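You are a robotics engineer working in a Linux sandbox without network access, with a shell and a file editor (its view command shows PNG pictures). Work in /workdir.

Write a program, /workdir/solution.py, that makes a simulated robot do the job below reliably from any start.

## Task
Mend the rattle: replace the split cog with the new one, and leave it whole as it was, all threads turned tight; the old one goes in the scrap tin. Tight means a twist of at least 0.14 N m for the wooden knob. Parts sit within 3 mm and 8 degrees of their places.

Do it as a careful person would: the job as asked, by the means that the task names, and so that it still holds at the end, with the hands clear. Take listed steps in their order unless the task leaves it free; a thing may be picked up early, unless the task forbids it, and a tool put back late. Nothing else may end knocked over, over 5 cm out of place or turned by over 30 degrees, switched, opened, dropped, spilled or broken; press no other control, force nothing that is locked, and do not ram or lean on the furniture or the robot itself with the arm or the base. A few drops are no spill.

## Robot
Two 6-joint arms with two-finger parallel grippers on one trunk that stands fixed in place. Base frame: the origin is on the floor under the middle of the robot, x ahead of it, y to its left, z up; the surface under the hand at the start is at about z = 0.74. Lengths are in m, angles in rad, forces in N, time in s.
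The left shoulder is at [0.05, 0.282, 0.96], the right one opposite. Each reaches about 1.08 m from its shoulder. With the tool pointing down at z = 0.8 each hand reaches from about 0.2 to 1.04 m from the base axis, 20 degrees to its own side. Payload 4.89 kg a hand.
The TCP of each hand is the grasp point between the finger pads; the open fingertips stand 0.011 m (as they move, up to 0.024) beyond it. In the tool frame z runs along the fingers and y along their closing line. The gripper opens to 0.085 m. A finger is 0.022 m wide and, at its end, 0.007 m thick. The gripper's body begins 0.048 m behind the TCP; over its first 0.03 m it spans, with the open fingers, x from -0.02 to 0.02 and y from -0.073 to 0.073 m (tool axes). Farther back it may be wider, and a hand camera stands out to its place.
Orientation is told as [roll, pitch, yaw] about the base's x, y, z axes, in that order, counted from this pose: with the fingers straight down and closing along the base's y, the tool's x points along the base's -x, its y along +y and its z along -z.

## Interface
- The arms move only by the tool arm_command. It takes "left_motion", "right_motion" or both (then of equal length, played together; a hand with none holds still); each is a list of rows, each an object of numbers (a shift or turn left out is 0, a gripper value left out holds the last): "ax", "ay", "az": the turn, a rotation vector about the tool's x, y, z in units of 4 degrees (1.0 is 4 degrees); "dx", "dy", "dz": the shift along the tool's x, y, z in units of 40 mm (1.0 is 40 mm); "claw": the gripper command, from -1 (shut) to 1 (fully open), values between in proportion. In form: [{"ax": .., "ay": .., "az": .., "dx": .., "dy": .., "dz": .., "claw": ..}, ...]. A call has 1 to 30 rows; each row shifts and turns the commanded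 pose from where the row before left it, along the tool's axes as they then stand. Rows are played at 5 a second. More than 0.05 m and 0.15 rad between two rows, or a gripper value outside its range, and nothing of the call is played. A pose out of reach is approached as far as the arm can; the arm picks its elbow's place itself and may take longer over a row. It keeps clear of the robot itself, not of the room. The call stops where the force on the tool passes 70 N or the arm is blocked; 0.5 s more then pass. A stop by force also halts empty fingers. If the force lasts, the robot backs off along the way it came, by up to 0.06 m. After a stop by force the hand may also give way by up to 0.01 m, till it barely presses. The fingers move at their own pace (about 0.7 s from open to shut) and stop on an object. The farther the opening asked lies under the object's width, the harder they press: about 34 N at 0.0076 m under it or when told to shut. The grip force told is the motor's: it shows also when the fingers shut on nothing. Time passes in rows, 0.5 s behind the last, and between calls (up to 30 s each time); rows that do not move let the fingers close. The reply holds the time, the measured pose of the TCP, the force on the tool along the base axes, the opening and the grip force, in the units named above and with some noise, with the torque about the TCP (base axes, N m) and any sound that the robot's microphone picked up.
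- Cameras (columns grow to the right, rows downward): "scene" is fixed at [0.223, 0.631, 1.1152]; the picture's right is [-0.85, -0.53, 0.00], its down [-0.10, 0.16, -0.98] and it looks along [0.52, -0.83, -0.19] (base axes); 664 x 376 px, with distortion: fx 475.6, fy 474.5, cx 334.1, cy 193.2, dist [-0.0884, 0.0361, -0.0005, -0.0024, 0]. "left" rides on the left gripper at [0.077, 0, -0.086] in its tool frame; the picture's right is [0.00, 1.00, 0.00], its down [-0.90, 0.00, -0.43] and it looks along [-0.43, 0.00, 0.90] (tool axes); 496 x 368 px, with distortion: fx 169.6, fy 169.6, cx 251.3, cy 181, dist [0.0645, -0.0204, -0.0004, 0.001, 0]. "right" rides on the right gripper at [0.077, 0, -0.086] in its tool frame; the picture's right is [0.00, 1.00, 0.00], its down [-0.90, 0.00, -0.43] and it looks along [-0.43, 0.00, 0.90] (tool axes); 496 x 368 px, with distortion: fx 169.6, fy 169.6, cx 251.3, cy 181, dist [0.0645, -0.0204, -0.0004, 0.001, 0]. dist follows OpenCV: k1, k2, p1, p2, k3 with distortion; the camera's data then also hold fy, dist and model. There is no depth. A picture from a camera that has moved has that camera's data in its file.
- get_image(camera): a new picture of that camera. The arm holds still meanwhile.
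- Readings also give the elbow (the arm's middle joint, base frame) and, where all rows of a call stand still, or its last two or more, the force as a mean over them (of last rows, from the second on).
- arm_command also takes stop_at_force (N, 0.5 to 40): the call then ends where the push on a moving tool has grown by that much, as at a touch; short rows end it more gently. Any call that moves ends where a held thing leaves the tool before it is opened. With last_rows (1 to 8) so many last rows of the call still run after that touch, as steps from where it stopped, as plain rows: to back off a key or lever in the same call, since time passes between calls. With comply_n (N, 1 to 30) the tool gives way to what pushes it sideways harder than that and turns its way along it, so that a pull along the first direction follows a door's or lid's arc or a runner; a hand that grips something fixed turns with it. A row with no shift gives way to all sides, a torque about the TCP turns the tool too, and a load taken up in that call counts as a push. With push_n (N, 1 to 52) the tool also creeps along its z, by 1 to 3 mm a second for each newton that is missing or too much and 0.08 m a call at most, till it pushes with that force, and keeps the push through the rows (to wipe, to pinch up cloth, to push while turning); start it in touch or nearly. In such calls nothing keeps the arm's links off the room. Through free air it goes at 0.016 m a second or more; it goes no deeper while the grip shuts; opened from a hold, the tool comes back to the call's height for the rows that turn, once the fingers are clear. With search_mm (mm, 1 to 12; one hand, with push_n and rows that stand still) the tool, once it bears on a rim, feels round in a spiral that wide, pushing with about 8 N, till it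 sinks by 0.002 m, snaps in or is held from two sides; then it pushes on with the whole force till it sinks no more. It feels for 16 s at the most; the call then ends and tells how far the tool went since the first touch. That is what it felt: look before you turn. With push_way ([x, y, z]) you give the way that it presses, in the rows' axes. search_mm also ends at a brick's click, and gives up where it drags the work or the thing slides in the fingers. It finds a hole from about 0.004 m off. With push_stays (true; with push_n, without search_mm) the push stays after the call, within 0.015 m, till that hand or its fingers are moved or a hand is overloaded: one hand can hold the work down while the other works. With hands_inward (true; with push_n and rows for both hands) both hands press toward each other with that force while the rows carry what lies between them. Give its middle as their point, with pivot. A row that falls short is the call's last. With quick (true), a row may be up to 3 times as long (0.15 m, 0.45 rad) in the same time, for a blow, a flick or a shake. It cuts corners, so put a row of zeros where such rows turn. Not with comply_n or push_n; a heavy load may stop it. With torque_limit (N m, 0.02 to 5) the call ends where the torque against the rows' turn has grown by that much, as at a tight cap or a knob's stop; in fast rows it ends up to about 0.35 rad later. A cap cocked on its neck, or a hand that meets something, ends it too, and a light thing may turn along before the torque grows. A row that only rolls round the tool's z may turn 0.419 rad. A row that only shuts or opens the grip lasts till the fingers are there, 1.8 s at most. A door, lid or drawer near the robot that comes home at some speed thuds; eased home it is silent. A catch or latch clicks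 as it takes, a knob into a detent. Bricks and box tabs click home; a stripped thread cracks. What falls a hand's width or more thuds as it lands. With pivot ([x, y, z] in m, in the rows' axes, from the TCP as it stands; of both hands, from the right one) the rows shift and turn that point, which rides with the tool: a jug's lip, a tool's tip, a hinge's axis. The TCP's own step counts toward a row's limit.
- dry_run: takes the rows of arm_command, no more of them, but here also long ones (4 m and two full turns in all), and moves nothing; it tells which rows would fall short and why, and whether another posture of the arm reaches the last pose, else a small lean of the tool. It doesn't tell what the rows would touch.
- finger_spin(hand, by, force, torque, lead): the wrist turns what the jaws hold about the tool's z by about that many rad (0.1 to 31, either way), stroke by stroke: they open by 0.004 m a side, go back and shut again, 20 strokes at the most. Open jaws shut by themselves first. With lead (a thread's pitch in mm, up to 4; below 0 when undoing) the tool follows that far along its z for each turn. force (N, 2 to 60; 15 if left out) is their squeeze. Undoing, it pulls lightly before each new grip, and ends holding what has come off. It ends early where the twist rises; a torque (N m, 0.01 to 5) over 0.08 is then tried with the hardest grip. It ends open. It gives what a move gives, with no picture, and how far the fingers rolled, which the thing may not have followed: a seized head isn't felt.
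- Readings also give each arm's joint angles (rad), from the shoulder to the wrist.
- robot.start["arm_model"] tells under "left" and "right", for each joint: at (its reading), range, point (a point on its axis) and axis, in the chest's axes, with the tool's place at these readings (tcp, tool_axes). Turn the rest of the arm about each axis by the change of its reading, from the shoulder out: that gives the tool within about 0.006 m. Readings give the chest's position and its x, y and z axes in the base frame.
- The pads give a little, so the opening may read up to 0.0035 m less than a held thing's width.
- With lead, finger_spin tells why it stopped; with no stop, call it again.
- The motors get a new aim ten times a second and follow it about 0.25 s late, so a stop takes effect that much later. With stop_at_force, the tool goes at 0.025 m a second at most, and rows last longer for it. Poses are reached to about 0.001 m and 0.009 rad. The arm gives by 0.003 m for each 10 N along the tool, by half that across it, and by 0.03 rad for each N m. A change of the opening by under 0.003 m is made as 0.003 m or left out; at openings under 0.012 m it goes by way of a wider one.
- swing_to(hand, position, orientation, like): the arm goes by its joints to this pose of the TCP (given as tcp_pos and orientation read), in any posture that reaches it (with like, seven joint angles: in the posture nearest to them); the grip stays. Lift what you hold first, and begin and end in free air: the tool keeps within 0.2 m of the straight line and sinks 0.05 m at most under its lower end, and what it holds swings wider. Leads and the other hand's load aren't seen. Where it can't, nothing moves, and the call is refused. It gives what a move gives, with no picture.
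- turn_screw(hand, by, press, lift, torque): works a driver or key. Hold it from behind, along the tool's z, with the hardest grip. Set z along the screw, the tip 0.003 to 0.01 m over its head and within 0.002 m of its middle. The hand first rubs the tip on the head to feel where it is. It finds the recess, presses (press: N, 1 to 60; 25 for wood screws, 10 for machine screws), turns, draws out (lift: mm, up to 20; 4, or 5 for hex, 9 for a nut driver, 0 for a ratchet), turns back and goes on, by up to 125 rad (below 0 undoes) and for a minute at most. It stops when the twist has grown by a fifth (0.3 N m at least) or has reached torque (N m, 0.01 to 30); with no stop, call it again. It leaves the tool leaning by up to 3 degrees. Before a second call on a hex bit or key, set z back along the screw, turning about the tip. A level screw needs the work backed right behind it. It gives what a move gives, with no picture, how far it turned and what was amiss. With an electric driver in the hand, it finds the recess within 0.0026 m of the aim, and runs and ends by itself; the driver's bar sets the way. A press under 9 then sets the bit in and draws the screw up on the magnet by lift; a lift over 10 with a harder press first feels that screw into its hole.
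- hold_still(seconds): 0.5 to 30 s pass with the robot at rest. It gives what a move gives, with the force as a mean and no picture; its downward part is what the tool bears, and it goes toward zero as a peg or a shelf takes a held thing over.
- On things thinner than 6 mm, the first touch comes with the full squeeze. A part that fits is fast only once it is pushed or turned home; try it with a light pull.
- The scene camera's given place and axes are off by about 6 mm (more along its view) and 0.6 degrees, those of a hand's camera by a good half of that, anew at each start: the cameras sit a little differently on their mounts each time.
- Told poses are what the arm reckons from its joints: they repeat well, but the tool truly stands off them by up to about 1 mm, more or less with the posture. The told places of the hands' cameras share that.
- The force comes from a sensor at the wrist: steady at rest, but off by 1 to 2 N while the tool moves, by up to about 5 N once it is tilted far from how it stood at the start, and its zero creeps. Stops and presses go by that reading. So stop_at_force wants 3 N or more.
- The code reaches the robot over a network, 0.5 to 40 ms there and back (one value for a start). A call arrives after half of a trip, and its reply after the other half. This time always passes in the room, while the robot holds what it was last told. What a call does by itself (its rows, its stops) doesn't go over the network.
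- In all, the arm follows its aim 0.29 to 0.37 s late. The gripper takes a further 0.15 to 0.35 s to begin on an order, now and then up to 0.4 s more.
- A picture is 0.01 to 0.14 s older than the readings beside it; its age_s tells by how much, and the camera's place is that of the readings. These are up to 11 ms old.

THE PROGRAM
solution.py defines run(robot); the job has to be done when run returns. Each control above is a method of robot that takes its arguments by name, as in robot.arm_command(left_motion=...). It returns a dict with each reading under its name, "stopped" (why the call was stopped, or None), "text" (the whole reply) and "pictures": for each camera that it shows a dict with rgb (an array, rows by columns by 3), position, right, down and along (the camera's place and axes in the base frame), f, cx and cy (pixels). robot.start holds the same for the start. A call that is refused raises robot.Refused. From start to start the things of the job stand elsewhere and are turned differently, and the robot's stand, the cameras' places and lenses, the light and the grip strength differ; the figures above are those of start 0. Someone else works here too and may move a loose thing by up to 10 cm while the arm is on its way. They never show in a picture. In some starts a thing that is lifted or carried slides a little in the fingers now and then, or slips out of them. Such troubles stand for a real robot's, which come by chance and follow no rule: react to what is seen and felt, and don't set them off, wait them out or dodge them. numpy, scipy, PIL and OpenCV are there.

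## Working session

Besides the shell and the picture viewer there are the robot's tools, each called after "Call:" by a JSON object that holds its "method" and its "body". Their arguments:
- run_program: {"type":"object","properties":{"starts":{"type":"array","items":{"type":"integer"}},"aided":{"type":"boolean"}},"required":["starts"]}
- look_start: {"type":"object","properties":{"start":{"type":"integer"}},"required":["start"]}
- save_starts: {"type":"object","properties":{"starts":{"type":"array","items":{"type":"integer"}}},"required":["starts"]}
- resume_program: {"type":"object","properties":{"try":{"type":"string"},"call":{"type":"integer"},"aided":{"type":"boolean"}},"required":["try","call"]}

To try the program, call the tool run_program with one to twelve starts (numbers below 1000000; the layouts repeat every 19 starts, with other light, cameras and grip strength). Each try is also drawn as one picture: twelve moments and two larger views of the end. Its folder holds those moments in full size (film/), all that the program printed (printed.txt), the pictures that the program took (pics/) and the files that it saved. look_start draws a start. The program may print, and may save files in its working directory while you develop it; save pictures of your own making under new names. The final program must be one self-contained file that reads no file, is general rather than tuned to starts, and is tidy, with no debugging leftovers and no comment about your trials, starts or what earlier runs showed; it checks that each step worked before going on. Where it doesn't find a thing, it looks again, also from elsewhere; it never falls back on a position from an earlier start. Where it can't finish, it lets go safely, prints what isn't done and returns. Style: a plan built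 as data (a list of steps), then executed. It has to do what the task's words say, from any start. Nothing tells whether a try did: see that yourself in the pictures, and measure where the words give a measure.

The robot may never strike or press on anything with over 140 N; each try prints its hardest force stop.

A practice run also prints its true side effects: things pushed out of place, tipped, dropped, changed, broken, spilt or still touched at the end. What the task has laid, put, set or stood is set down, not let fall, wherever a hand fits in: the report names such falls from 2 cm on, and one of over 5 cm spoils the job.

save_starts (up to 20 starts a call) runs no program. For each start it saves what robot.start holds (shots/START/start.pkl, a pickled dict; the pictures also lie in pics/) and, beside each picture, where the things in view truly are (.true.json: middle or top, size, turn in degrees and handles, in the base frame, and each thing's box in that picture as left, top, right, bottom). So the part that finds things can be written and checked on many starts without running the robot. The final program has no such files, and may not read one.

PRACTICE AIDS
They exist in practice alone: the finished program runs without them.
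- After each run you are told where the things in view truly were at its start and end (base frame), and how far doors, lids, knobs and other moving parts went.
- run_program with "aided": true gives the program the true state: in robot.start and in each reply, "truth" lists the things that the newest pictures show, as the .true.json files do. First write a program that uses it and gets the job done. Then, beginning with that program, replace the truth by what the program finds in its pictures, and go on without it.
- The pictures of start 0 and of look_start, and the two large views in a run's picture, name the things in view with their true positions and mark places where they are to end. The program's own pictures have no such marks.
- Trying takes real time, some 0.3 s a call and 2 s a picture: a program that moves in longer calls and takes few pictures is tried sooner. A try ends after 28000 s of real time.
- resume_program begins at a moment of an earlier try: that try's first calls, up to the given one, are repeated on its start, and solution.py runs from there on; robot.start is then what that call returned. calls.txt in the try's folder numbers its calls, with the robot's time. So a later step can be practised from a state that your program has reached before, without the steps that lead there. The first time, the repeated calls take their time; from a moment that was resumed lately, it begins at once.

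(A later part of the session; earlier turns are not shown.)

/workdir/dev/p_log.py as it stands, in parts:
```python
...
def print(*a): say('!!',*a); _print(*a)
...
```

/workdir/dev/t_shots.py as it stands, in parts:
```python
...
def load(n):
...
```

```bash
cd /workdir && cat src/50*.py src/60*.py src/70*.py src/90*.py
```

```text
# ---------------------------------------------------------------- the hands

ROW_SHIFT, ROW_TURN, ROWS_IN_A_CALL = 0.04, np.radians(4), 30
FULLY_OPEN = 0.085


def rows_through(start, poses):
    rows = []
    for before, after in zip([start, *poses], poses):
        step = before.inverse() @ after
        values = [*(step.p / ROW_SHIFT), *(turn_vector(step.R) / ROW_TURN)]
        rows.append({key: float(value) for key, value in zip(("dx", "dy", "dz", "ax", "ay", "az"), values)})
    return rows


def claw(opening):
    return {"claw": float(np.clip(2 * opening / FULLY_OPEN - 1, -1.0, 1.0))}


class Hand:
    """One arm. `pose` is where its tool is measured to be, `aim` where it was last told to be.

    `load` is the part in its fingers, and `held` the pose of that part in the tool's frame.
    """

    def __init__(self, robot, side):
        self.robot, self.side = robot, side
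        self.camera = self.load = self.held = None
        self.read(robot.start)
        self.aim = self.pose
        self.steady = False

    def read(self, reply):
        position, angles, joints, self.opening = (
            reply[f"{self.side}_{name}"] for name in ("tcp_pos", "orientation", "joint angles", "opening"))
        self.pose = Pose(position, Rotation.from_euler("xyz", angles).as_matrix() @ TOOL_DOWN)
        self.wrist = (joints[-1] - joints[0]) * (1 if self.side == "left" else -1)
        self.stopped, self.text = reply["stopped"], reply["text"]
        if "left the tool" in self.text or self.load and self.opening < self.load.width - 0.008:
            self.aim, self.load, self.held = self.pose, None, None
            raise Lost("it slipped out of the fingers")

    def way_to(self, goal, step, turn_step):
        yaw = self.wrist + wrap(yaw_and_lean(self.aim)[0] - self.wrist)
        return way_between(self.aim, goal, step, turn_step, yaw)

    def play(self, rows, **options):
        self.steady = False
        self.read(self.robot.arm_command(**{f"{self.side}_motion": rows}, **options))

    def move(self, goal, step=0.035, opening=None, feel=None):
        """Goes straight to the goal. With `feel` it ends at a touch of that force; tells whether it did."""
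        way = self.way_to(goal, step, 0.13) + ([] if feel else [goal] * 2)
        while way:
            poses, way = way[:ROWS_IN_A_CALL], way[ROWS_IN_A_CALL:]
            rows = rows_through(self.aim, poses)
            if opening is not None:
                rows[0].update(claw(opening))
            self.play(rows, **({"stop_at_force": feel} if feel else {}))
            if self.stopped:
                self.aim = self.nearest_on([self.aim, *poses])
                if feel:
                    return True
                raise Trouble(f"the {self.side} hand was stopped on its way: {self.stopped}")
            self.aim = poses[-1]
        miss = self.pose.p - goal.p
        if np.linalg.norm(miss) > 0.006:
            self.aim = self.pose
            raise Trouble(f"the {self.side} hand fell {np.linalg.norm(miss):.3f} m short of its goal")
        if not feel:
            self.aim = goal.nudged(0.4 * np.array([*miss, *turn_vector(self.pose.R @ goal.R.T)]))
            self.steady = True
        return False

    def nearest_on(self, way):
        """Where on this way the tool has stopped."""
        along = way[-1].p - way[0].p
        share = np.clip((self.pose.p - way[0].p) @ along / max(along @ along, 1e-12), 0.0, 1.0)
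        return Pose(way[0].p + share * along, turn(share * turn_vector(way[-1].R @ way[0].R.T)) @ way[0].R)

    def reaches(self, goals):
        way = self.way_to(goals[0], 0.3, 1.0)
        for start, goal in zip(goals, goals[1:]):
            way += way_between(start, goal, 0.3, 1.0)
        reply = self.robot.dry_run(**{f"{self.side}_motion": rows_through(self.aim, way)})
        return "every row is in reach" in reply["text"]

    def grip(self, opening):
        self.play([claw(opening)])

    def unload(self):
        """Counts the held part as held no longer, and tells its pose."""
        pose, self.load, self.held = self.pose @ self.held, None, None
        return pose

    def points(self, opening):
        """Points all over the hand and what it holds, in the tool's frame."""
        points = hand_points(round(1000 * opening))
        return np.concatenate([points, self.held(filled([self.load.solid]))]) if self.load else points

    def spin(self, by, lead, **options):
        """Turns what is between the jaws along its thread."""
        self.steady = False
        self.read(self.robot.finger_spin(hand=self.side, by=by, lead=lead, force=30, **options))
        self.aim = self.pose
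        if "nothing" in (self.stopped or ""):
            raise Lost("it is not between the fingers")

    def look(self):
        if not self.steady:
            self.play([{}, {}])
            self.steady = True
        picture = self.robot.get_image(camera=self.side)["pictures"][self.side]
        self.camera = self.camera or Camera(self.pose, picture)
        return View(picture, self.pose, self.opening, self.camera)


# ---------------------------------------------------------------- the bench as the robot knows it

TABLE_HEIGHT = 0.74  # roughly; a touch on the rattle tells better
SURE = 0.4           # a sighting counts from this sureness on


class Bench:
    """Where everything lies. `stand` and `frame` have their origin on the spindle, at the table's height.

    `survey` holds views from before anything was touched, and `origins` where the things lay in them.
    """

    def __init__(self):
        self.table = TABLE_HEIGHT
        self.stand = self.frame = None
        self.places, self.origins = {}, {}
        self.survey = []

    def note(self, thing, pose):
        self.places[thing] = self.origins[thing] = pose

    def set_rattle(self, cheek):
        spindle = cheek @ CHEEK.seat.inverse()
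        self.stand = self.frame = upright(*spindle.p, spindle.yaw)
        self.table = spindle.p[2]
        for part in (OLD_COG, CHEEK, COLLAR, KNOB):
            self.note(part, self.seat_of(part))

    def seat_of(self, part):
        return (self.frame if part is CHEEK else self.stand) @ part.seat

    def on_rattle(self, pose):
        return pose.p[2] > self.table + 0.09

    def obstacles(self, but=None):
        found = [Obstacle(Pose((0.0, 0.0, self.table)), -2.0, 2.0, -2.0, 2.0, -0.1, -0.02)]
        if self.stand:
            found += [Obstacle(self.stand, *box) for box in STAND_BOXES]
            found += [Obstacle(self.frame, *box) for box in FRAME_BOXES]
        return found + [box for thing, pose in self.places.items() if thing is not but
                        for box in obstacles_of(thing, pose)]

    def in_sight(self, eye, thing, pose):
        """Whether nothing known stands between the eye and the thing at this pose."""
        line = np.linspace(eye, pose((0.0, 0.0, thing.size[2])), 80)
        line = line[np.linalg.norm(line - line[-1], axis=1) > 0.015]
        return clearance(line, [Pose()], self.obstacles(but=thing)) > 0

    def surveyed(self, thing, foot):
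        """The sightings of the thing in the survey, the surest first. Pictures on the leaflet do not count."""
        found = [(sureness, pose, view) for view in self.survey
                 for sureness, pose in sightings(thing, view, view.tool.p, 0.4, foot)
                 if self.in_sight(view.eye.p, thing, pose)]
        return sorted(found, key=lambda sighting: -sighting[0])

    def free_places(self, part):
        """Spots on bare table, well clear of everything and of the table's edges, the handiest first."""
        plan = ground_plan(self.stand.p, 0.45)
        wood = np.max([material_map(view, "table", plan, self.table) for view in self.survey], 0)
        bare = cv2.blur(wood.astype(np.float32), (49, 49), borderType=cv2.BORDER_CONSTANT)
        spots = plan[::8, ::8][bare[::8, ::8] > 0.93] + self.table * UP
        handy = self.stand.p + (-0.04, 0.1, 0.0)
        obstacles = self.obstacles(but=part)[1:]
        for spot in sorted(spots, key=lambda spot: np.linalg.norm((spot - handy) * (2.0, 1.0, 0.0))):
            if clearance(spot[None], [Pose()], obstacles) > part.size[0] / 2 + 0.05:
                yield spot


# ---------------------------------------------------------------- the job

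ATTEMPTS = 5
PLAY = 0.017         # by so much the jaws are opened wider than a part
WRIST_RANGE = 2.3    # the tool's yaw stays within this, either way
LEANS = np.radians([0, 12, -12, 24, -24, 36, -36])
LOOKOUTS = [(0.62, 0.0), (0.78, 0.12), (0.48, -0.05), (0.6, 0.3), (0.6, -0.22), (0.48, 0.25), (0.76, 0.35)]
PITCH = 1.25         # of the knob's thread, in mm
TIGHT = 0.2          # N m


class Job:
    """The steps of the repair. `held` is the pose of the part `load` in the tool's frame."""

    def __init__(self, robot):
        self.robot = robot
        self.hand, self.idle_hand = Hand(robot, "left"), Hand(robot, "right")
        self.bench = Bench()
        self.load = self.held = None

    # ------------------------------------------------------------ moving

    def outline_points(self, opening):
        """Points all over the hand and what it holds."""
        points = hand_points(round(1000 * opening))
        return np.concatenate([points, self.held(filled([self.load.solid]))]) if self.load else points

    def route(self, goal, opening=None):
        """Up, across and down to the goal, no higher than it takes to clear everything."""
        start, table = self.hand.aim, self.bench.table
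        points = self.outline_points(max(self.hand.opening, opening or 0.0))
        obstacles = self.bench.obstacles() + [Obstacle(Pose(), -2.0, 2.0, -2.0, 2.0, 0.0, table + 0.028)]
        z = max(start.p[2], goal.p[2])
        while True:
            up, over = start.at_height(z), goal.at_height(z)
            if z > table + 0.33 or clearance(points, [up, *way_between(up, over, 0.02, 0.2)], obstacles) > 0.012:
                return [up, over, goal]
            z += 0.015

    def travel(self, goal, opening=None):
        up, over, _ = self.route(goal, opening)
        if up.p[2] > self.hand.aim.p[2] + 0.002:
            self.hand.move(up)
        self.hand.move(over, opening=opening)
        if over.p[2] > goal.p[2] + 0.002:
            self.hand.move(goal)

    def best_approach(self, goals, opening, obstacles, rise, hand_only=False):
        """Of the (cost, tool pose) pairs, the best pose that is clear and in reach; None if there is none."""
        points, rated = hand_points(round(1000 * opening)) if hand_only else self.outline_points(opening), []
        for cost, goal in goals:
            yaw, lean = yaw_and_lean(goal)
            if abs(yaw) < WRIST_RANGE:
                room = clearance(points, [goal.raised(z) for z in np.arange(0.0, 0.15, 0.025)], obstacles)
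                if room > 0:
                    rated.append((cost + 0.001 * abs(yaw) + 0.04 * np.linalg.norm(lean) - min(room, 0.015), goal))
        for _, goal in sorted(rated, key=lambda entry: entry[0])[:16]:
            if self.hand.reaches([*self.route(goal.raised(rise), opening), goal]):
                return goal
        return None

    # ------------------------------------------------------------ looking

    def look(self):
        view = self.hand.look()
        if self.load:
            view.hide(self.held(self.load.solid))
        return view

    def look_over(self, x, y, height):
        """A view from above this spot, leaning outward if the arm is too short for it. None if it still is."""
        for lean in (0.0, 0.25, 0.5):
            goal = tool_at(x, y, self.bench.table + height, np.clip(np.arctan2(y - 0.42, x), -1.0, 1.0) * bool(lean))
            goal = goal @ Pose(R=turn((0.0, -lean, 0.0)))
            if self.hand.reaches(self.route(goal)):
                self.travel(goal)
                return self.look()
        return None

    def search(self, thing, near):
        """Looks from one place after another till the thing is found on the table."""
        self.bench.places.pop(thing, None)
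        for x, y in [(near[0] + 0.03, near[1])] + sorted(LOOKOUTS, key=lambda spot: flat_distance(spot, near)):
            view = self.look_over(x, y, 0.33)
            if view:
                sureness, pose = self.bench.spot(thing, view, (x, y), 0.4, self.bench.table)
                if sureness > SURE:
                    self.bench.places[thing] = pose
                    return
        raise Trouble(f"the {thing.name} is nowhere to be seen")

    def still_there(self, thing, tolerance):
        """Looks whether the thing lies where it is thought to, and notes where it does lie."""
        thought = self.bench.places[thing]
        view = self.look()
        if thought.p[2] > self.bench.table + 0.02:
            seen, support = refine(thing, [view], thought, (0.001, 0.001, 0.0, 0.0, 0.0, 0.0))
            if support > 0.35 and flat_distance(seen.p, thought.p) < tolerance:
                return True
            sureness = 0.0
        else:
            sureness, seen = self.bench.spot(thing, view, thought.p, 0.11, thought.p[2])
        if sureness < SURE:
            self.search(thing, thought.p)
            return False
        turned = wrap(seen.yaw - thought.yaw, thing.grip_period) if thing.period else 0.0
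        self.bench.places[thing] = seen if thing.period else Pose(seen.p, thought.R)
        return flat_distance(seen.p, thought.p) < tolerance and abs(turned) < 0.12

    def check_load(self):
        """Makes sure that the part is still held, and measures how it may have slid in the fingers."""
        part, view = self.load, self.hand.look()
        if abs(self.hand.opening - part.width) > 0.005:
            raise Slipped(f"the {part.name} is no longer between the pads")
        pose, axes = view.tool @ self.held, view.tool.R
        slides = lattice(0.008, 0.001)[:, [0, 2, 1]]
        slides = slides[np.linalg.norm(slides, axis=1) < 0.0085]
        start = axes.T @ (best_of(view, part.outline(view, pose), pose, slides @ axes.T)[0].p - pose.p)
        seen, support = refine(part, [view], pose, (0.0004, 0.0004, 0.001, 0.0, 0.01, 0.01), axes=axes,
                               start=[*start, 0.0, 0.0, 0.0])
        if support > 0.3:
            self.held = view.tool.inverse() @ seen

    # ------------------------------------------------------------ handling

    def grasp_for(self, part):
        pose = self.bench.places[part]
        grasps = [(0.0005 * bool(way), pose @ Pose((0.0, 0.0, part.grip_height + 0.003 * bool(lean)),
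                                                   about_z(way) @ turn((0.0, lean, 0.0)) @ TOOL_DOWN))
                  for way in np.arange(0.0, 6.28, part.grip_period) for lean in LEANS]
        grasp = self.best_approach(grasps, part.width + PLAY, self.bench.obstacles(but=part), 0.05)
        if grasp is None:
            raise Trouble(f"the hand cannot get at the {part.name}")
        return grasp

    def close_on(self, part):
        """Brings the fingers round the part where it lies now, and shuts them."""
        hand, opening = self.hand, part.width + PLAY
        for _ in range(2 * ATTEMPTS):
            grasp = self.grasp_for(part)
            self.travel(grasp.raised(0.05), opening)
            before = self.bench.places[part]
            if not self.still_there(part, 0.004):
                continue
            now = self.bench.places[part]
            turned = about_z(wrap(now.yaw - before.yaw, part.grip_period))
            grasp = Pose(now.p + turned @ (grasp.p - before.p), turned @ grasp.R)
            hand.move(grasp.raised(0.035))
            if hand.move(grasp, step=0.004, feel=4) and hand.pose.p[2] > grasp.p[2] + 0.003:
                continue
            hand.grip(0.0)
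            if abs(hand.opening - part.width) < 0.003:
                self.take_hold(part)
                return
            hand.grip(opening)
        raise Trouble(f"the fingers find no hold on the {part.name}")

    def take_hold(self, part):
        """Notes how the part sits in the fingers, which have centred it and turned it parallel to them."""
        tool, pose = self.hand.pose, self.bench.places.pop(part)
        closing = tool.R[:, 1]
        twist = wrap(np.arctan2(closing[1], closing[0]) - pose.yaw - QUARTER, part.grip_period) if part.period else 0.0
        pose = Pose(pose.p + closing * (closing @ (tool.p - pose.p)), about_z(twist) @ pose.R)
        self.load, self.held = part, tool.inverse() @ pose

    def lift(self):
        """Draws the held part straight up, and off the spindle if it is on it."""
        foot = (self.hand.aim @ self.held).p
        on_spindle = foot[2] > self.bench.table + 0.1
        rise = self.bench.table + SPINDLE_TIP + 0.012 - foot[2] if on_spindle else 0.015
        if self.hand.move(self.hand.aim.raised(max(rise, 0.015)), step=0.005, feel=20):
            raise Trouble(f"the {self.load.name} does not come free")

    def pick_up(self, part):
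        if self.load is not part:
            self.close_on(part)
            self.lift()

    def let_go(self):
        part, hand = self.load, self.hand
        pose = hand.pose @ self.held
        self.load = self.held = None
        self.bench.places[part] = pose
        hand.grip(part.width + 0.013)
        hand.move(hand.aim.raised(0.05), step=0.015)

    def put_down(self, goal, foot):
        """Lowers the held part from above the goal till it stands, and lets go. Tells whether it did."""
        part, hand = self.load, self.hand
        hand.move(goal.raised(0.03))
        touched = hand.move(goal.raised(-0.01), step=0.0025, feel=3)
        if not touched or hand.pose.p[2] > goal.p[2] + 0.008:
            hand.move(goal.raised(0.04), step=0.01)
            return False
        self.let_go()
        pose = self.bench.places[part]
        self.bench.places[part] = upright(*pose.p[:2], foot, pose.yaw)
        return True

    def park(self, part):
        """Sets the held part on a free spot of the table."""
        for _, place in zip(range(4 * ATTEMPTS), self.bench.free_places(part)):
            ways = np.arange(0.0, 6.28, np.pi if part is CHEEK else np.pi / 8)
            goals = [(0.0, place @ Pose(R=about_z(way)) @ self.held.inverse()) for way in ways]
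            goal = self.best_approach(goals, part.width + PLAY, self.bench.obstacles(), 0.05)
            if goal:
                self.travel(goal.raised(0.05))
                if self.put_down(goal, self.bench.table):
                    return
        raise Trouble(f"there is no room to set the {part.name} down")

    def with_recovery(self, part, action):
        """Runs the action till it tells that it has worked, finding the part again whenever it slips."""
        for _ in range(ATTEMPTS):
            try:
                if action(part):
                    return
            except Slipped as slip:
                print(f"{slip}; looking for the {part.name}")
                self.load = self.held = None
                self.hand.grip(FULLY_OPEN)
                self.search(part, self.hand.pose.p)
        raise Trouble(f"the {part.name} would not go where it should")

    # ------------------------------------------------------------ steps

    def make_room(self):
        self.idle_hand.move(tool_at(0.35, -0.5, TABLE_HEIGHT + 0.36))

    def find_rattle(self):
        bench, best = self.bench, (0.0, None)
        for x, y in LOOKOUTS:
            view = self.look_over(x, y, 0.38)
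            if view:
                bench.overviews.append(view)
                sureness, cheek = bench.spot(CHEEK, view, (x, y), 0.4, bench.table + CHEEK.seat.p[2])
                if sureness > best[0]:
                    best = (sureness, knob_end_first(view, cheek))
            if len(bench.overviews) > 1 and best[0] > 0.5:
                break
        if best[0] < SURE:
            raise Trouble("the rattle is nowhere to be seen")
        bench.set_rattle(best[1] @ Pose(R=CHEEK.seat.R))

    def measure_rattle(self):
        """Measures the rattle's place and the camera's mount together, from close views and one touch."""
        bench, hand = self.bench, self.hand
        cheek = bench.places[CHEEK]
        x, y, _ = cheek.p
        views = []
        for ahead, height, yaw in ((0.05, 0.32, 0.0), (0.04, 0.22, -QUARTER), (0.03, 0.22, 0.0), (0.04, 0.22, QUARTER)):
            self.travel(tool_at(x + ahead * np.cos(yaw), y + ahead * np.sin(yaw), bench.table + height, yaw))
            views.append(self.look())
        tips = 0.021
        top = cheek.p[2] + CHEEK.size[2] + finger_length(tips)
        self.travel(tool_at(x, y, top + 0.05), tips)
        hand.move(tool_at(x, y, top + 0.015))
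        if not hand.move(tool_at(x, y, top - 0.015), step=0.002, feel=3):
            raise Trouble("the fingers do not feel the rattle where it was seen")
        cheek = cheek.raised(hand.pose.p[2] - top)
        hand.move(tool_at(x, y, top + 0.05))
        cheek, support = calibrate(hand.camera, views, cheek)
        if support < 0.6:
            raise Trouble("the rattle does not look as it should")
        bench.set_rattle(cheek)
        bench.overviews.append(views[0])
        leaflet = find_leaflet(bench.overviews + views[1:], bench.stand)
        if leaflet:
            bench.places[LEAFLET] = leaflet

    def find(self, thing):
        bench = self.bench
        sureness, pose = max((bench.spot(thing, view, view.tool.p, 0.45, bench.table) for view in bench.overviews),
                             key=lambda sighting: sighting[0])
        if sureness > SURE:
            bench.places[thing] = pose
        else:
            self.search(thing, bench.stand.p - (0.15, 0.1, 0.0))

    def unscrew(self, knob):
        hand = self.hand
        grasp = self.grasp_for(knob).raised(-0.002)
        self.travel(grasp.raised(0.04), knob.width + PLAY)
        if hand.move(grasp, step=0.004, feel=4):
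            raise Trouble(f"the fingers do not get round the {knob.name}")
        for _ in range(2 * ATTEMPTS):
            hand.spin(-31.0, -PITCH)
            if "come off" in hand.text:
                self.bench.places[knob] = self.bench.places[knob].raised(hand.pose.p[2] - grasp.p[2])
                self.take_hold(knob)
                return
        raise Trouble(f"the {knob.name} does not come off")

    def set_aside(self, part):
        def attempt(part):
            if self.load:
                self.lift()
            elif self.bench.places[part].p[2] < self.bench.table + 0.005:
                return True
            self.pick_up(part)
            self.park(part)
            return True

        self.with_recovery(part, attempt)

    def scrap(self, part):
        def attempt(part):
            self.pick_up(part)
            for _ in range(ATTEMPTS):
                middle = self.bench.places[TIN].raised(TIN_FLOOR)
                goals = []
                for yaw in np.arange(-6, 7) * np.pi / 8:
                    for lean in LEANS:
                        tool = tool_at(0.0, 0.0, 0.0, yaw) @ Pose(R=turn((0.0, lean, 0.0)))
                        solid = (tool @ self.held)(part.solid)
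                        goals.append((0.0, tool.shifted(middle.p - (*solid.mean(0)[:2], solid[:, 2].min()))))
                goal = self.best_approach(goals, part.width + 0.013, self.bench.obstacles(), 0.1)
                if goal is None:
                    raise Trouble(f"the hand cannot get at the {TIN.name}")
                self.travel(goal.raised(0.1))
                if self.still_there(TIN, 0.008) and self.put_down(goal, middle.p[2]):
                    return True
            return False

        self.with_recovery(part, attempt)

    def measure_frame(self):
        bench = self.bench
        x, y, _ = bench.frame((0.06, 0.0, 0.0))
        self.travel(tool_at(x + 0.06, y, bench.table + 0.22))
        bench.frame, support = frame_seen(self.look(), bench.frame)
        if support < 0.4:
            raise Trouble("the open frame does not look as it should")

    def fit(self, part):
        def attempt(part):
            self.pick_up(part)
            return self.seat(part)

        self.with_recovery(part, attempt)

    def seat(self, part):
        hand, bench = self.hand, self.bench
        home = bench.seat_of(part)
        home = upright(*home.p[:2], bench.table + THREAD_START if part is KNOB else home.p[2], home.yaw)
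        rise = bench.table + SPINDLE_TIP + 0.012 - home.p[2]
        ways = [home @ Pose(R=about_z(way)) for way in np.arange(0.0, 6.28, part.period or np.pi / 8)]
        goals = [(0.0, way @ self.held.inverse()) for way in ways]
        goal = self.best_approach(goals, part.width + 0.013, bench.obstacles(), rise, hand_only=True)
        if goal is None:
            raise Trouble(f"the hand cannot bring the {part.name} to the spindle")
        home = goal @ self.held
        self.travel(goal.raised(rise))
        self.check_load()
        goal = home @ self.held.inverse()
        hand.move(goal.raised(rise))
        hand.move(goal.raised(-0.005), step=0.003, feel=5)
        gap = hand.pose.p[2] - goal.p[2]
        if gap > 0.003:
            hand.move(goal.raised(rise), step=0.005)
            return False
        if part is KNOB:
            bench.places[part] = hand.pose @ self.held
            self.load = self.held = None
            return True
        self.let_go()
        bench.places[part] = bench.seat_of(part)
        return self.still_there(part, 0.0025)

    def tighten(self, knob):
        hand = self.hand
        for _ in range(2 * ATTEMPTS):
            hand.spin(31.0, PITCH, torque=TIGHT)
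            if "torque asked for" in hand.text:
                self.bench.places[knob] = self.bench.seat_of(knob)
                hand.move(hand.aim.raised(0.05), step=0.015)
                return
        raise Trouble(f"the {knob.name} does not get tight")

    def stand_back(self):
        self.travel(tool_at(0.5, 0.3, self.bench.table + 0.33), FULLY_OPEN)

    def give_up(self):
        """Sets down whatever is held and takes the hand away."""
        if self.load:
            self.park(self.load)
        self.stand_back()


PLAN = [
    ("move the idle hand out of the way", Job.make_room),
    ("find the rattle", Job.find_rattle),
    ("measure the rattle", Job.measure_rattle),
    ("find the scrap tin", Job.find, TIN),
    ("find the new cog", Job.find, NEW_COG),
    ("unscrew the knob", Job.unscrew, KNOB),
    ("set the knob aside", Job.set_aside, KNOB),
    ("set the collar aside", Job.set_aside, COLLAR),
    ("set the top cheek aside", Job.set_aside, CHEEK),
    ("put the split cog in the scrap tin", Job.scrap, OLD_COG),
    ("fit the new cog", Job.fit, NEW_COG),
    ("see how the frame stands", Job.measure_frame),
    ("fit the top cheek", Job.fit, CHEEK),
    ("fit the collar", Job.fit, COLLAR),
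    ("set the knob on its thread", Job.fit, KNOB),
    ("turn the knob tight", Job.tighten, KNOB),
    ("take the hand away", Job.stand_back),
]


def run(robot):
    job = Job(robot)
    for index, (title, step, *things) in enumerate(PLAN):
        try:
            step(job, *things)
        except (Trouble, robot.Refused) as trouble:
            print(f"Could not {title}: {trouble}.")
            print("Not done:", "; ".join(entry[0] for entry in PLAN[index:]))
            try:
                job.give_up()
            except (Trouble, robot.Refused) as further:
                print(f"Could not withdraw either: {further}.")
            return
    print("The rattle is mended.")
```

```bash
cd /workdir && cat dev/p_log.py dev/env.py dev/p_drop.py dev/p_seat.py dev/t_new.py dev/t3.py dev/t6.py; ls runs | tail -30
```

```text
# ======== development only
import pickle, sys, traceback, time
LOG=[]; TR={}; STATE={'step':''}
NAME={KNOB:'wooden knob',COLLAR:'brass collar',CHEEK:'top cheek',NEW_COG:'cog',OLD_COG:'split cog',TIN:'scrap tin',LEAFLET:'leaflet'}
OUT=[]
def say(*a): OUT.append(' '.join(str(x) for x in a))
def mm(v): return np.round(np.array(v)*1000,1).tolist()
class Spy:
    def __init__(s,r): s.r=r; s.start=r.start; s.Refused=r.Refused; s.n=0; s.note(r.start)
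    def note(s,rep):
        TR.update({t['name']:t for t in rep.get('truth',[]) if 'centre' in t})
        if 't' in rep: STATE['t']=rep['t']
    def __getattr__(s,name):
        f=getattr(s.r,name)
        def call(**k):
            rep=f(**k); s.note(rep); s.n+=1; STATE['n']=s.n
            if name=='get_image': STATE['pic']=rep['pictures'][k['camera']]; STATE['seen']=[t['name'] for t in rep.get('truth',[])]
            elif name!='dry_run':
                ex=[l[:200] for l in rep['text'].split('\n') if not l.startswith(('left_','right_','chest','t:','left joints','right joints'))]
                ex=[('touch' if 'changed by as much' in l else l) for l in ex]
                if ex: say('    #%d'%s.n,name,{a:b for a,b in k.items() if 'motion' not in a},'p',rep['left_tcp_pos'],'F',rep['left_contact_force'],'w',rep['left_opening'],ex)
            return rep
        return call
_look=Hand.look
def look_logged(self):
    v=_look(self); j=STATE['job']
    LOG.append(dict(tag=STATE['step'],n=STATE['n'],side='left',pic=STATE['pic'],tool=(self.pose.p,self.pose.R),opening=self.opening,all=dict(TR),mount=(self.camera.mount.p,self.camera.mount.R),
        load=j.load and NAME[j.load],held=j.load and (j.held.p,j.held.R),places={NAME[t]:(p.p,p.R) for t,p in j.bench.places.items()},by=sys._getframe(2).f_code.co_name+'/'+sys._getframe(1).f_code.co_name))
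    return v
Hand.look=look_logged
def true_foot(thing):
    t=TR.get(NAME[thing])
    return None if t is None else np.array([*t['centre'][:2],t['foot_top_z'][0]])
def wrap_method(cls,name,after):
    f=getattr(cls,name)
    def g(self,*a,**k):
        before=dict(held=getattr(self,'held',None),places=dict(getattr(self,'bench',self).places)); r=f(self,*a,**k); after(self,r,before,*a); return r
    setattr(cls,name,g)
def a_still(j,r,b,thing,*a):
    p=j.bench.places.get(thing); t=true_foot(thing)
    say('   still',thing.name,r,'shift',mm(p.p-b['places'][thing].p),'' if t is None else ('err',mm(p.p-t)),'pic',len(LOG)-1)
def a_load(j,r,b,*a):
    t=true_foot(j.load); P=j.hand.pose@j.held
    say('   load',j.load.name,'slid',mm(j.held.p-b['held'].p),mm(turn_vector(j.held.R@b['held'].R.T)),'' if t is None else ('err',mm(P.p-t),'tilt',TR[NAME[j.load]]['tilt']),'pic',len(LOG)-1)
def a_spot(b,r,_,thing,*a): say('      spot',thing.name,round(r[0],2),r[1] and np.round(r[1].p,3))
def a_grasp(j,r,b,*a): y,l=yaw_and_lean(r); say('      grasp yaw',round(np.degrees(y)),'lean',round(np.degrees(np.linalg.norm(l))))
wrap_method(Job,'still_there',a_still); wrap_method(Job,'check_load',a_load); wrap_method(Bench,'spot',a_spot); wrap_method(Job,'grasp_for',a_grasp)
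_init=Job.__init__
def init_logged(self,robot): _init(self,robot); STATE['job']=self
Job.__init__=init_logged
def logged_step(title,step):
    def f(job,*things):
        STATE['step']=title; say('== %s  #%d t=%s'%(title,STATE.get('n',0),STATE.get('t'))); step(job,*things)
        if title.startswith('measure the r') or 'frame' in title: say('   stand',mm(job.bench.stand.p),round(np.degrees(job.bench.stand.yaw),2),'frame',round(np.degrees(job.bench.frame.yaw),2))
    return f
PLAN=[(t,logged_step(t,s),*x) for t,s,*x in PLAN]
_print=print
def print(*a): say('!!',*a); _print(*a)
_run=run
def run(robot):
    try: _run(Spy(robot))
    except Exception: say(traceback.format_exc()); _print('CRASH',traceback.format_exc()[-600:])
    say('end',STATE.get('n'),STATE.get('t'),'cpu',round(time.process_time()))
    pickle.dump(LOG,open('log.pkl','wb')); open('trace.txt','w').write('\n'.join(OUT)+'\n')
import sys,glob,os
sys.path.insert(0,'/workdir/dev')
from data import *
def build(files): return ''.join(open(f).read() for f in files)
exec(build(sorted(glob.glob('/workdir/src/[0-4]*.py'))+glob.glob('/workdir/dev/tmp_*.py')),globals())
NOM=Pose([0.077,0,-0.086],np.array([[0,1,0],[-np.cos(.4456),0,-np.sin(.4456)],[-np.sin(.4456),0,np.cos(.4456)]]).T)
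def toolof(e):
    if 'tool' in e: return Pose(*e['tool'])
    c=e['pic']; R=np.array([c[k] for k in('right','down','along')]).T
    return Pose(c['position'],turn(turn_vector(R)))@NOM.inverse()
W={'survey':.085,'calib':.085,'calib tilt':.085,'touch':.021,'before spin':.05,'open old':.085,'open bare':.085,'open new':.085,'end':.085,'over tin':.0496,'scrapped':.062}
HW={'wooden knob':.032,'brass collar':.028,'top cheek':.048,'cog':.0496,'split cog':.0496}
OW={'wooden knob':.049,'brass collar':.042,'top cheek':.064,'cog':.066}
def openof(e):
    if 'opening' in e: return e['opening']
    t=e['tag']
    if t in W: return W[t]
    for p in('grasped ','hover ','low ','seated '):
        if t.startswith(p): return HW[t[len(p):]]
    for p in('pregrasp ','high ','on rattle '):
        if t.startswith(p): return OW[t[len(p):]]
    return .03
def views(L):
    cams={}
    for e in L:
        if e['side'] not in cams: cams[e['side']]=Camera(toolof(e),e['pic'])
        e['view']=View(e['pic'],toolof(e),openof(e),cams[e['side']])
    return cams
def tpose(e,n):
    t=e['all'][n]; return upright(t['centre'][0],t['centre'][1],t['foot_top_z'][0]/2+t['foot_top_z'][1]/2,np.radians(t['yaw']))
def dots(im,uv,c0,r,s,col=(0,255,0)):
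    for p in uv:
        q=((p-c0+r)*s).round().astype(int)
        if 0<=q[0]<im.shape[1] and 0<=q[1]<im.shape[0]: im[q[1],q[0]]=col

# ======== development only: gather pictures of fallen parts
def gather(job):
    rng=np.random.default_rng(int(abs(job.hand.robot.start['left_tcp_pos'][0]*1e4+job.hand.robot.start['left_tcp_pos'][1]*1e5)))
    hand,bench=job.hand,job.bench
    survey=[Pose(*e['tool']) for e in LOG]
    def truth_pose(part):
        t=TR[NAME[part]]; return upright(*t['centre'][:2],t['foot_top_z'][0],np.radians(t['yaw']))
    def drop(part,far=False):
        u=rng.uniform(0.3 if far else 0,1); a=rng.uniform(0.6,2.6) if part not in(OLD_COG,NEW_COG) else rng.uniform(2.0,4.6)
        way=np.array([np.cos(a),np.sin(a),0]); top=hand.aim
        if u<0.25: hand.move(top.shifted(rng.normal(0,0.002,3)*(1,1,0))); hand.grip(FULLY_OPEN); how='over spindle'
        elif u<0.8:
            d=rng.uniform(0.0,0.1); n=4; 
            if d>0.002: hand.move(top.shifted(way*d*0.5))
            rows=rows_through(hand.aim,[hand.aim.shifted(way*0.025*k) for k in range(1,n+1)]); rows[0].update(claw(FULLY_OPEN)) if d<0.05 else rows[1].update(claw(FULLY_OPEN))
            hand.play(rows); hand.aim=hand.pose; how='moving %.3f'%d
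        else:
            hand.move(top.shifted(way*0.16)); h=rng.uniform(0.02,0.12); hand.move(hand.aim.raised(-h)); hand.grip(FULLY_OPEN); how='lower %.3f'%h
        job.load=job.held=None; hand.grip(FULLY_OPEN); at=hand.pose.p
        hand.move(hand.aim.raised(0.03))
        STATE['step']='fallen %s %d'%(part.name,len(LOG)); TR.pop(NAME[part],None)
        for g in survey:
            job.travel(g.at_height(max(g.p[2],bench.table+0.22))); job.look()
        if NAME[part] not in TR: say('LOST',part.name,how); return None
        t=TR[NAME[part]]; say('DROP',part.name,how,'from spindle',mm(np.array(t['centre'])-bench.stand.p),'tilt',t['tilt'],'yaw',t['yaw'],'foot',t['foot_top_z'])
        bench.places[part]=truth_pose(part); c=np.array(t['centre'])
        STATE['step']=STATE['step'].replace('fallen','close')
        for side in (-1.5,0.0,1.5):
            goals=[(0.1*h+0.002*abs(d),tool_at(*(c+about_z(side+d)@(0.01,0,h)),side+d)) for d in(-0.4,0,0.4) for h in(0.05,0.08,0.12,0.16,0.2)]
            g=job.best_approach(goals,FULLY_OPEN,bench.obstacles(),0.0)
            if g: job.travel(g); job.look()
        return t
    for part in (KNOB,COLLAR,CHEEK,OLD_COG,NEW_COG):
        for k in range(2):
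            if job.load: job.lift()
            else: job.pick_up(part)
            if hand.aim.p[2]<bench.table+0.17:
                g=Pose(bench.stand.p+(0,0,SPINDLE_TIP+0.012+0.025),hand.aim.R); job.travel(g)
            t=drop(part,k>0)
            if t is None or t['foot_top_z'][0]<bench.table+0.09 or part is NEW_COG: break
            if t['tilt']>5: say('stuck on rattle'); return
PLAN=PLAN[:6]+[('gather',gather)]

# ======== development only: capture range of the seats
_seat=Job.seat
def seat_test(self,part):
    hand,bench=self.hand,self.bench
    if STATE.get('tested')!=part.name:
        STATE['tested']=part.name
        rng=np.random.default_rng(STATE['n']+int(bench.stand.p[0]*1e5))
        home = bench.seat_of(part)
        home = upright(*home.p[:2], bench.table + THREAD_START if part is KNOB else home.p[2], home.yaw)
        rise = bench.table + SPINDLE_TIP + 0.012 - home.p[2]
        ways = [home @ Pose(R=about_z(way)) for way in np.arange(0.0, 6.28, part.period or np.pi / 8)]
        goal = self.best_approach([(0.0, way @ self.held.inverse()) for way in ways], part.width + 0.013, bench.obstacles(), rise, hand_only=True)
        home = goal @ self.held
        self.travel(goal.raised(rise))
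        for off in (0.001,0.0017,0.0025,0.004):
            self.check_load()
            a=rng.uniform(0,6.28); d=off*np.array([np.cos(a),np.sin(a),0])
            goal=(home@self.held.inverse()).shifted(d)
            hand.move(goal.raised(rise)); t=TR[NAME[part]]
            hand.move(goal.raised(-0.005), step=0.003, feel=5)
            gap=hand.pose.p[2]-goal.p[2]
            say('TEST',part.name,'off',mm(d),'gap',mm(gap),'moved',mm(hand.pose.p-goal.p)[:2],'F',hand.force)
            if gap>0.003:
                t0=STATE['t']; hand.play([{}]*3,push_n=8,search_mm=6); hand.aim=hand.pose
                say('TEST    searched: gap',mm(hand.pose.p[2]-goal.p[2]),'moved',mm(hand.pose.p-goal.p)[:2],'turn',mm(turn_vector(hand.pose.R@goal.R.T)),'dt',round(STATE['t']-t0,1))
            hand.move(hand.aim.at_height(goal.p[2]+rise),step=0.005,feel=20)
            hand.move(goal.raised(rise))
    return _seat(self,part)
Job.seat=seat_test
from env import *
import time
TH={'wooden knob':KNOB,'brass collar':COLLAR,'top cheek':CHEEK,'split cog':OLD_COG,'new cog':NEW_COG}
def cases(pat='runs/016*'):
    for k,L in logs(pat).items():
        cams=views(L); m=[e for e in L if e['tag'].startswith('fallen')][0]['mount']; cams['left'].mount=Pose(*m)
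        tags=list(dict.fromkeys(e['tag'] for e in L if e['tag'].startswith('fallen')))
        for tag in tags:
            F=[e for e in L if e['tag']==tag]; C=[e for e in L if e['tag']==tag.replace('fallen','close')]
            name=tag[7:].rsplit(' ',1)[0]; n='cog' if name=='new cog' else name
            C=[e for e in C if 'still_there' not in e['by']]
            t=(C or F)[-1]['all'].get(n)
            if t is None or t['centre'][2]<0.7: continue
            t0=[e for e in L if n in e['all']][0]['all'][n]
            yield k[-2:],TH[name],L,F,C,t,upright(*t0['centre'][:2],t0['foot_top_z'][0],np.radians(t0['yaw']))
if __name__=='__main__':
  for k,thing,L,F,C,t,origin in cases():
    pairs=[(b['view'],e['view']) for b,e in zip(L,F)]; t1=time.time()
    r=newcomers(thing,pairs,origin,np.array(F[3]['tool'][0]),0.74)
    print(k,thing.name.ljust(12),'z%.3f tilt%3d'%(t['centre'][2],t['tilt']),' | '.join('%.2f %s'%(s,np.round((middle_of(thing,p)-t['centre'])*1000).astype(int)) for s,p in r),'%.1fs'%(time.time()-t1))
from t_new import *
def screens(L):
    t=L[3]['all']['top cheek']; sp=[e for e in L if 'wooden knob' in e['all']][0]['all']['wooden knob']['centre']
    S=upright(sp[0],sp[1],0.74,-QUARTER); return [S(block(*b)) for b in STAND_BOXES+FRAME_BOXES]
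ims=[]
for k,thing,L,F,C,t,origin in cases():
    if thing is CHEEK: continue
    sc=screens(L); V=[e['view'] for e in F]; t1=time.time()
    r=gathered(thing,V,[novelty(thing,b['view'],e['view'],origin) for b,e in zip(L,F)],ground_plan(F[3]['tool'][0],0.4),0.74+np.arange(0.01,0.2,0.015),sc,3)
    g=r[0][1]; s0=r[0][0]
    if flat_distance(g.p,t['centre'])>0.02: g=upright(*(np.array(t['centre'])-(0,0,thing.size[2]/2)))
    V=[e['view'] for e in C]; m=middle_of(thing,g)
    s1,g2=gathered(thing,V,[likeness(thing.material,v.rgb) for v in V],ground_plan(m,max(thing.size)/2+0.03),m[2]+np.arange(-0.021,0.022,0.003),sc,1)[0]
    fits=tumbled(thing,V,g2); fits=[f for i,f in enumerate(fits) if all(abs(f[1].R[:,2]@g[1].R[:,2])<0.98 for g in fits[:i])]
    print(k,thing.name.ljust(12),'tilt%3d'%t['tilt'],' | '.join('%.3f t%d %s d%.1f'%(s,np.degrees(p.tilt),np.round((middle_of(thing,p)-t['centre'])*1000).astype(int),d) for s,p,d in fits[:3]),'%.1fs'%(time.time()-t1))
from env import *
TH={'wooden knob':KNOB,'brass collar':COLLAR,'top cheek':CHEEK,'split cog':OLD_COG,'cog':NEW_COG}
import collections; R=collections.defaultdict(list)
for k,L in {**logs('runs/01[345]_*'),**logs('runs/016_*')}.items():
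    cams=views(L); cams['left'].mount=Pose(*L[-1]['mount'])
    for e in L:
        if 'still_there' not in e['by'] or e['load']: continue
        t0=L[-1]['all']['rattle handle']['centre']
        if flat_distance(e['tool'][0],t0)>0.07 or e['tool'][0][2]<0.9: continue
        S=upright(t0[0],t0[1],0.74,-QUARTER)
        for n,th in TH.items():
            seat=S@th.seat
            if abs(seat.p[2]+th.size[2]/2+th.depth+0.05-e['tool'][0][2])>0.035 or flat_distance(seat.p,e['tool'][0])>0.01 and not(th is CHEEK and 'cog' in e['tag']): continue
            t=e['all'].get(n); there=t is not None and np.linalg.norm(np.array(t['centre'])-th.middle(seat))<0.004
            r=sightings(th,e['view'],seat.p,0.0,seat.p[2],1)
            R[n,there,e['tag'][:22]].append((round(r[0][0],2),round(1000*flat_distance(r[0][1].p,seat.p),1)) if r else (0,99))
for k,v in sorted(R.items()): v=np.array(v); print(k,len(v),'sure',v[:,0].min(),np.median(v[:,0]),v[:,0].max(),'dist',v[:,1].min(),v[:,1].max())
012_start37
013_start24
014_start38
014_start39
014_start40
014_start41
014_start42
014_start44
014_start45
014_start46
014_start47
014_start48
015_start49
015_start50
015_start51
015_start52
015_start53
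015_start54
015_start55
015_start56
015_start57
015_start59
016_start60
016_start61
016_start62
016_start63
016_start64
016_start65
017_start66
017_start67
```

View /workdir/start0/pics/000_scene.png

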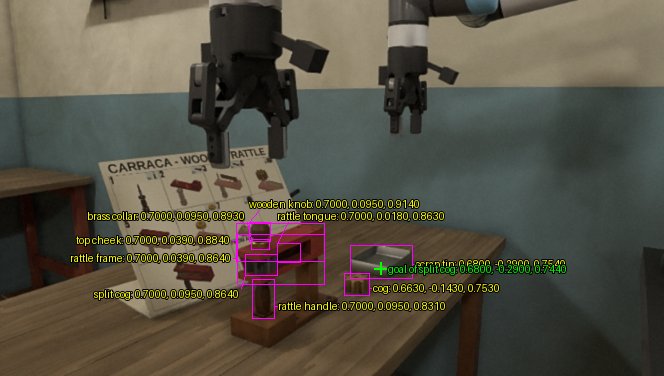

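```bash
cd /workdir && cat runs/015_start53/trace.txt | cut -c1-260; ls runs/015_start53; cat dev/data.py
```

```text
== move the idle hand out of the way  #0 t=0.0
== find the rattle  #1 t=3.3
      spot top cheek 0.46 [0.698 0.093 0.878]
      spot top cheek 0.74 [0.7   0.093 0.878]
== measure the rattle  #8 t=11.0
    #22 arm_command {'stop_at_force': 3} p [0.7006, 0.093, 0.9131] F [-0.1, -0.2, 0.4] w 0.0212 ['touch']
   stand [699.5, 145.9, 739.8] -89.96 frame -89.96
== find the scrap tin  #23 t=37.8
      spot scrap tin 0.8 [0.579 0.038 0.74 ]
      spot scrap tin 0.82 [0.58  0.038 0.74 ]
      spot scrap tin 0.97 [0.58  0.036 0.74 ]
== find the new cog  #23 t=37.8
      spot new cog 0.96 [0.626 0.192 0.74 ]
      spot new cog 0.9 [0.626 0.192 0.74 ]
      spot new cog 0.94 [0.627 0.191 0.74 ]
== unscrew the knob  #23 t=37.8
      grasp yaw 0 lean 0
    #27 finger_spin {'hand': 'left', 'by': -31.0, 'lead': -1.25, 'force': 30} p [0.6992, 0.1458, 0.9271] F [-0.2, -0.3, -0.7] w 0.0477 ['fingers rolled: -11.886', 'strokes: 6']
    #28 finger_spin {'hand': 'left', 'by': -31.0, 'lead': -1.25, 'force': 30} p [0.6992, 0.1461, 0.9303] F [-0.1, -0.4, -0.4] w 0.0477 ['fingers rolled: -12.566', 'strokes: 5']
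    #29 finger_spin {'hand': 'left', 'by': -31.0, 'lead': -1.25, 'force': 30} p [0.7003, 0.1463, 0.934] F [-0.3, -0.6, -0.6] w 0.0481 ['fingers rolled: -12.566', 'strokes: 5']
    #30 finger_spin {'hand': 'left', 'by': -31.0, 'lead': -1.25, 'force': 30} p [0.7, 0.1461, 0.9394] F [-0.3, -0.6, -0.8] w 0.0319 ['fingers rolled: -3.142', 'strokes: 2', 'stopped: it has come off its thread and is still held']
== set the knob aside  #30 t=262.9
    #36 arm_command {'stop_at_force': 3} p [0.669, 0.2759, 0.7663] F [-0.2, -0.2, 0.7] w 0.0319 ['touch']
== set the collar aside  #38 t=280.4
      grasp yaw 0 lean 0
   still brass collar True shift [0.0, 0.0, 0.0] ('err', [-0.5, 0.9, 0.2]) pic 6
    #52 arm_command {'stop_at_force': 3} p [0.63, 0.356, 0.7649] F [0.0, -0.2, 0.3] w 0.0279 ['touch']
== set the top cheek aside  #54 t=308.1
      grasp yaw -90 lean 1
   still top cheek True shift [0.0, 0.0, 0.0] ('err', [-0.5, 0.9, 1.2]) pic 7
    #67 arm_command {'stop_at_force': 3} p [0.65, 0.4561, 0.7623] F [-0.4, -0.2, 0.2] w 0.0481 ['touch']
== put the split cog in the scrap tin  #69 t=336.4
      grasp yaw -90 lean 0
   still split cog True shift [0.0, 0.0, 0.0] ('err', [-0.5, 0.9, -0.2]) pic 8
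      spot scrap tin 0.71 [0.581 0.037 0.74 ]
   still scrap tin True shift [0.7, 0.4, -0.0] ('err', [-0.1, 1.8, -0.2]) pic 9
    #83 arm_command {'stop_at_force': 3} p [0.5805, 0.0359, 0.7692] F [0.2, -0.7, 0.5] w 0.0496 ['touch']
== fit the new cog  #85 t=367.3
      grasp yaw -28 lean 0
      spot new cog 0.86 [0.628 0.19  0.74 ]
   still new cog True shift [1.5, -1.6, 0.0] ('err', [-0.2, 0.2, -0.2]) pic 10
    #91 arm_command {'stop_at_force': 4} p [0.629, 0.1899, 0.7673] F [-1.1, -0.3, 0.6] w 0.0668 ['touch']
   load new cog slid [-0.1, -0.2, -0.3] [-0.0, 2.3, -0.5] ('err', [-0.5, -0.2, 0.2], 'tilt', 0) pic 11
    #100 arm_command {'stop_at_force': 5} p [0.6998, 0.1456, 0.8783] F [-0.1, -0.8, 0.5] w 0.0496 ['touch']
   still new cog True shift [0.0, 0.0, 0.0] ('err', [-0.5, -0.1, -0.2]) pic 12
== see how the frame stands  #103 t=396.2
   stand [699.5, 145.9, 739.8] -89.96 frame -89.81
== fit the top cheek  #106 t=401.2
      grasp yaw 0 lean 0
      spot top cheek 0.99 [0.65  0.456 0.74 ]
   still top cheek True shift [0.2, 0.1, -0.0] ('err', [-0.7, 0.2, -0.2]) pic 14
   load top cheek slid [-0.3, -0.1, -0.7] [-0.0, 4.9, -2.1] ('err', [-0.2, 0.6, 0.1], 'tilt', 0) pic 15
    #121 arm_command {'stop_at_force': 5} p [0.7002, 0.0892, 0.9006] F [-0.1, -0.2, 1.0] w 0.0481 ['touch']
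   still top cheek True shift [0.0, 0.0, 0.0] ('err', [-1.3, 0.9, 1.2]) pic 16
== fit the collar  #124 t=431.1
      grasp yaw 0 lean 0
      spot brass collar 0.78 [0.63  0.356 0.74 ]
   still brass collar True shift [0.8, -0.2, -0.0] ('err', [-0.8, -0.2, -0.2]) pic 17
   load brass collar slid [-0.2, -0.1, -0.5] [-0.0, 0.8, -0.0] ('err', [-0.0, 0.2, 0.2], 'tilt', 0) pic 18
    #139 arm_command {'stop_at_force': 5} p [0.6998, 0.1458, 0.9126] F [0.0, -0.6, 1.7] w 0.0279 ['touch']
   still brass collar True shift [0.0, 0.0, 0.0] ('err', [0.5, 0.9, 0.2]) pic 19
== set the knob on its thread  #142 t=458.8
      grasp yaw 0 lean 0
      spot wooden knob 0.74 [0.668 0.275 0.74 ]
   still wooden knob True shift [-1.7, -0.6, 0.0] ('err', [-1.5, 0.3, -0.2]) pic 20
   load wooden knob slid [-0.2, -0.0, -0.9] [-0.0, 1.8, 0.0] ('err', [-1.3, 0.8, -0.4], 'tilt', 0) pic 21
    #157 arm_command {'stop_at_force': 5} p [0.6996, 0.1459, 0.9323] F [-0.3, -1.1, 1.0] w 0.0315 ['touch']
== turn the knob tight  #157 t=481.2
    #158 finger_spin {'hand': 'left', 'by': 31.0, 'lead': 1.25, 'force': 30, 'torque': 0.2} p [0.7007, 0.146, 0.9305] F [-0.1, -0.5, 0.1] w 0.0477 ['fingers rolled: 18.5', 'strokes: 7']
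    #159 finger_spin {'hand': 'left', 'by': 31.0, 'lead': 1.25, 'force': 30, 'torque': 0.2} p [0.7014, 0.1457, 0.9295] F [-0.1, -0.3, -0.1] w 0.0481 ['fingers rolled: 15.708', 'strokes: 6']
    #160 finger_spin {'hand': 'left', 'by': 31.0, 'lead': 1.25, 'force': 30, 'torque': 0.2} p [0.7006, 0.1462, 0.9295] F [-0.3, -0.6, -0.1] w 0.0477 ['fingers rolled: 3.578', 'strokes: 4', 'stopped: the twist at the wrist rose to the torque asked for']
== take the hand away  #161 t=660.8
!! The rattle is mended.
end 163 665.2 cpu 14
calls.txt
film
film.png
log.pkl
pics
printed.txt
solution.py
trace.txt
import pickle,glob,numpy as np,cv2
np.set_printoptions(precision=4,suppress=True,linewidth=200)
def logs(pat='runs/01[01]_*'):
    return {f.split('/')[1]:pickle.load(open(f,'rb')) for f in sorted(glob.glob(pat+'/log.pkl'))}
def sheet(ims,cols,out='dev/a.png'):
    h=max(i.shape[0] for i in ims);w=max(i.shape[1] for i in ims)
    ims=[np.pad(i,((0,h-i.shape[0]),(0,w-i.shape[1]),(0,0))) for i in ims]
    while len(ims)%cols: ims.append(ims[0]*0)
    cv2.imwrite(out,np.vstack([np.hstack(ims[i:i+cols]) for i in range(0,len(ims),cols)])[...,::-1])
def crop(rgb,uv,r,s,txt=''):
    M=np.array([[s,0,(r-uv[0])*s],[0,s,(r-uv[1])*s]],float)
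    im=cv2.warpAffine(rgb,M,(int(2*r*s),int(2*r*s)),flags=cv2.INTER_CUBIC)
    cv2.putText(im,txt,(2,10),0,0.35,(255,255,0),1); return im
```

```bash
cd /workdir && cat shots/0/*.true.json 2>/dev/null | head -5; ls shots/0 shots/0/pics; python - <<'E'
import json,glob
for s in range(19):
    T={}
    for f in glob.glob(f'/workdir/shots/{s}/pics/*.true.json')+glob.glob(f'/workdir/shots/{s}/*.true.json'):
        d=json.load(open(f))
        d=d if isinstance(d,list) else d.get('things',d)
        for t in d:
            if 'centre' in t: T[t['name']]=t
    print(s,{k:([round(x,3) for x in v['centre'][:2]],v.get('yaw')) for k,v in T.items() if k in('rattle handle','cog','scrap tin','leaflet')})
E
```

```text
shots/0:
pics
start.pkl

shots/0/pics:
000_left.json
000_left.png
000_left.true.json
000_right.json
000_right.png
000_right.true.json
000_scene.json
000_scene.png
000_scene.true.json
0 {'cog': ([0.663, -0.143], 171.0), 'rattle handle': ([0.7, 0.095], -90.0), 'scrap tin': ([0.68, -0.29], -90.0)}
1 {'cog': ([0.512, 0.034], 63.0), 'scrap tin': ([0.63, -0.24], -90.0), 'rattle handle': ([0.65, 0.145], -90.0)}
2 {'cog': ([0.409, -0.033], -3.0), 'scrap tin': ([0.53, -0.24], -90.0), 'rattle handle': ([0.55, 0.145], -90.0), 'leaflet': ([0.82, 0.132], -86.0)}
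3 {'cog': ([0.524, -0.143], -71.0), 'rattle handle': ([0.6, 0.095], -90.0), 'scrap tin': ([0.58, -0.29], -90.0)}
4 {'cog': ([0.506, 0.028], -16.0), 'rattle handle': ([0.6, 0.145], -90.0), 'scrap tin': ([0.607, -0.112], -19.0)}
5 {'cog': ([0.646, -0.09], -118.0), 'rattle handle': ([0.6, 0.145], -90.0), 'scrap tin': ([0.464, -0.155], 70.0), 'leaflet': ([0.836, -0.025], -87.0)}
6 {'cog': ([0.674, -0.056], 76.0), 'rattle handle': ([0.6, 0.145], -90.0), 'scrap tin': ([0.53, -0.148], 24.0)}
7 {'cog': ([0.711, -0.043], -127.0), 'rattle handle': ([0.6, 0.195], -90.0), 'scrap tin': ([0.58, -0.19], -90.0), 'leaflet': ([0.893, 0.182], -85.0)}
8 {'cog': ([0.632, -0.042], 174.0), 'rattle handle': ([0.6, 0.195], -90.0), 'scrap tin': ([0.502, -0.151], -169.0), 'leaflet': ([0.828, 0.219], -84.0)}
9 {'cog': ([0.871, 0.173], -36.0), 'scrap tin': ([0.73, -0.19], -90.0), 'rattle handle': ([0.75, 0.195], -90.0)}
10 {'cog': ([0.571, -0.032], 176.0), 'rattle handle': ([0.65, 0.195], -90.0), 'scrap tin': ([0.63, -0.19], -90.0)}
11 {'cog': ([0.516, 0.209], -133.0), 'rattle handle': ([0.55, 0.095], -90.0), 'scrap tin': ([0.49, -0.257], -103.0)}
12 {'cog': ([0.575, 0.31], -77.0), 'rattle handle': ([0.65, 0.195], -90.0)}
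13 {'cog': ([0.787, 0.177], 134.0), 'rattle handle': ([0.7, 0.145], -90.0), 'scrap tin': ([0.586, -0.008], -114.0)}
14 {'cog': ([0.679, -0.145], 116.0), 'rattle handle': ([0.7, 0.095], -90.0), 'scrap tin': ([0.68, -0.29], -90.0)}
15 {'cog': ([0.628, 0.19], 152.0), 'scrap tin': ([0.581, 0.035], -92.0), 'rattle handle': ([0.7, 0.145], -90.0), 'leaflet': ([0.91, -0.003], -111.0)}
16 {'cog': ([0.734, -0.128], -167.0), 'scrap tin': ([0.63, -0.29], -90.0), 'rattle handle': ([0.65, 0.095], -90.0)}
17 {'cog': ([0.777, 0.04], -92.0), 'scrap tin': ([0.63, -0.24], -90.0), 'rattle handle': ([0.65, 0.145], -90.0)}
18 {'cog': ([0.823, -0.028], 171.0), 'scrap tin': ([0.636, 0.018], 30.0), 'rattle handle': ([0.75, 0.195], -90.0)}
```

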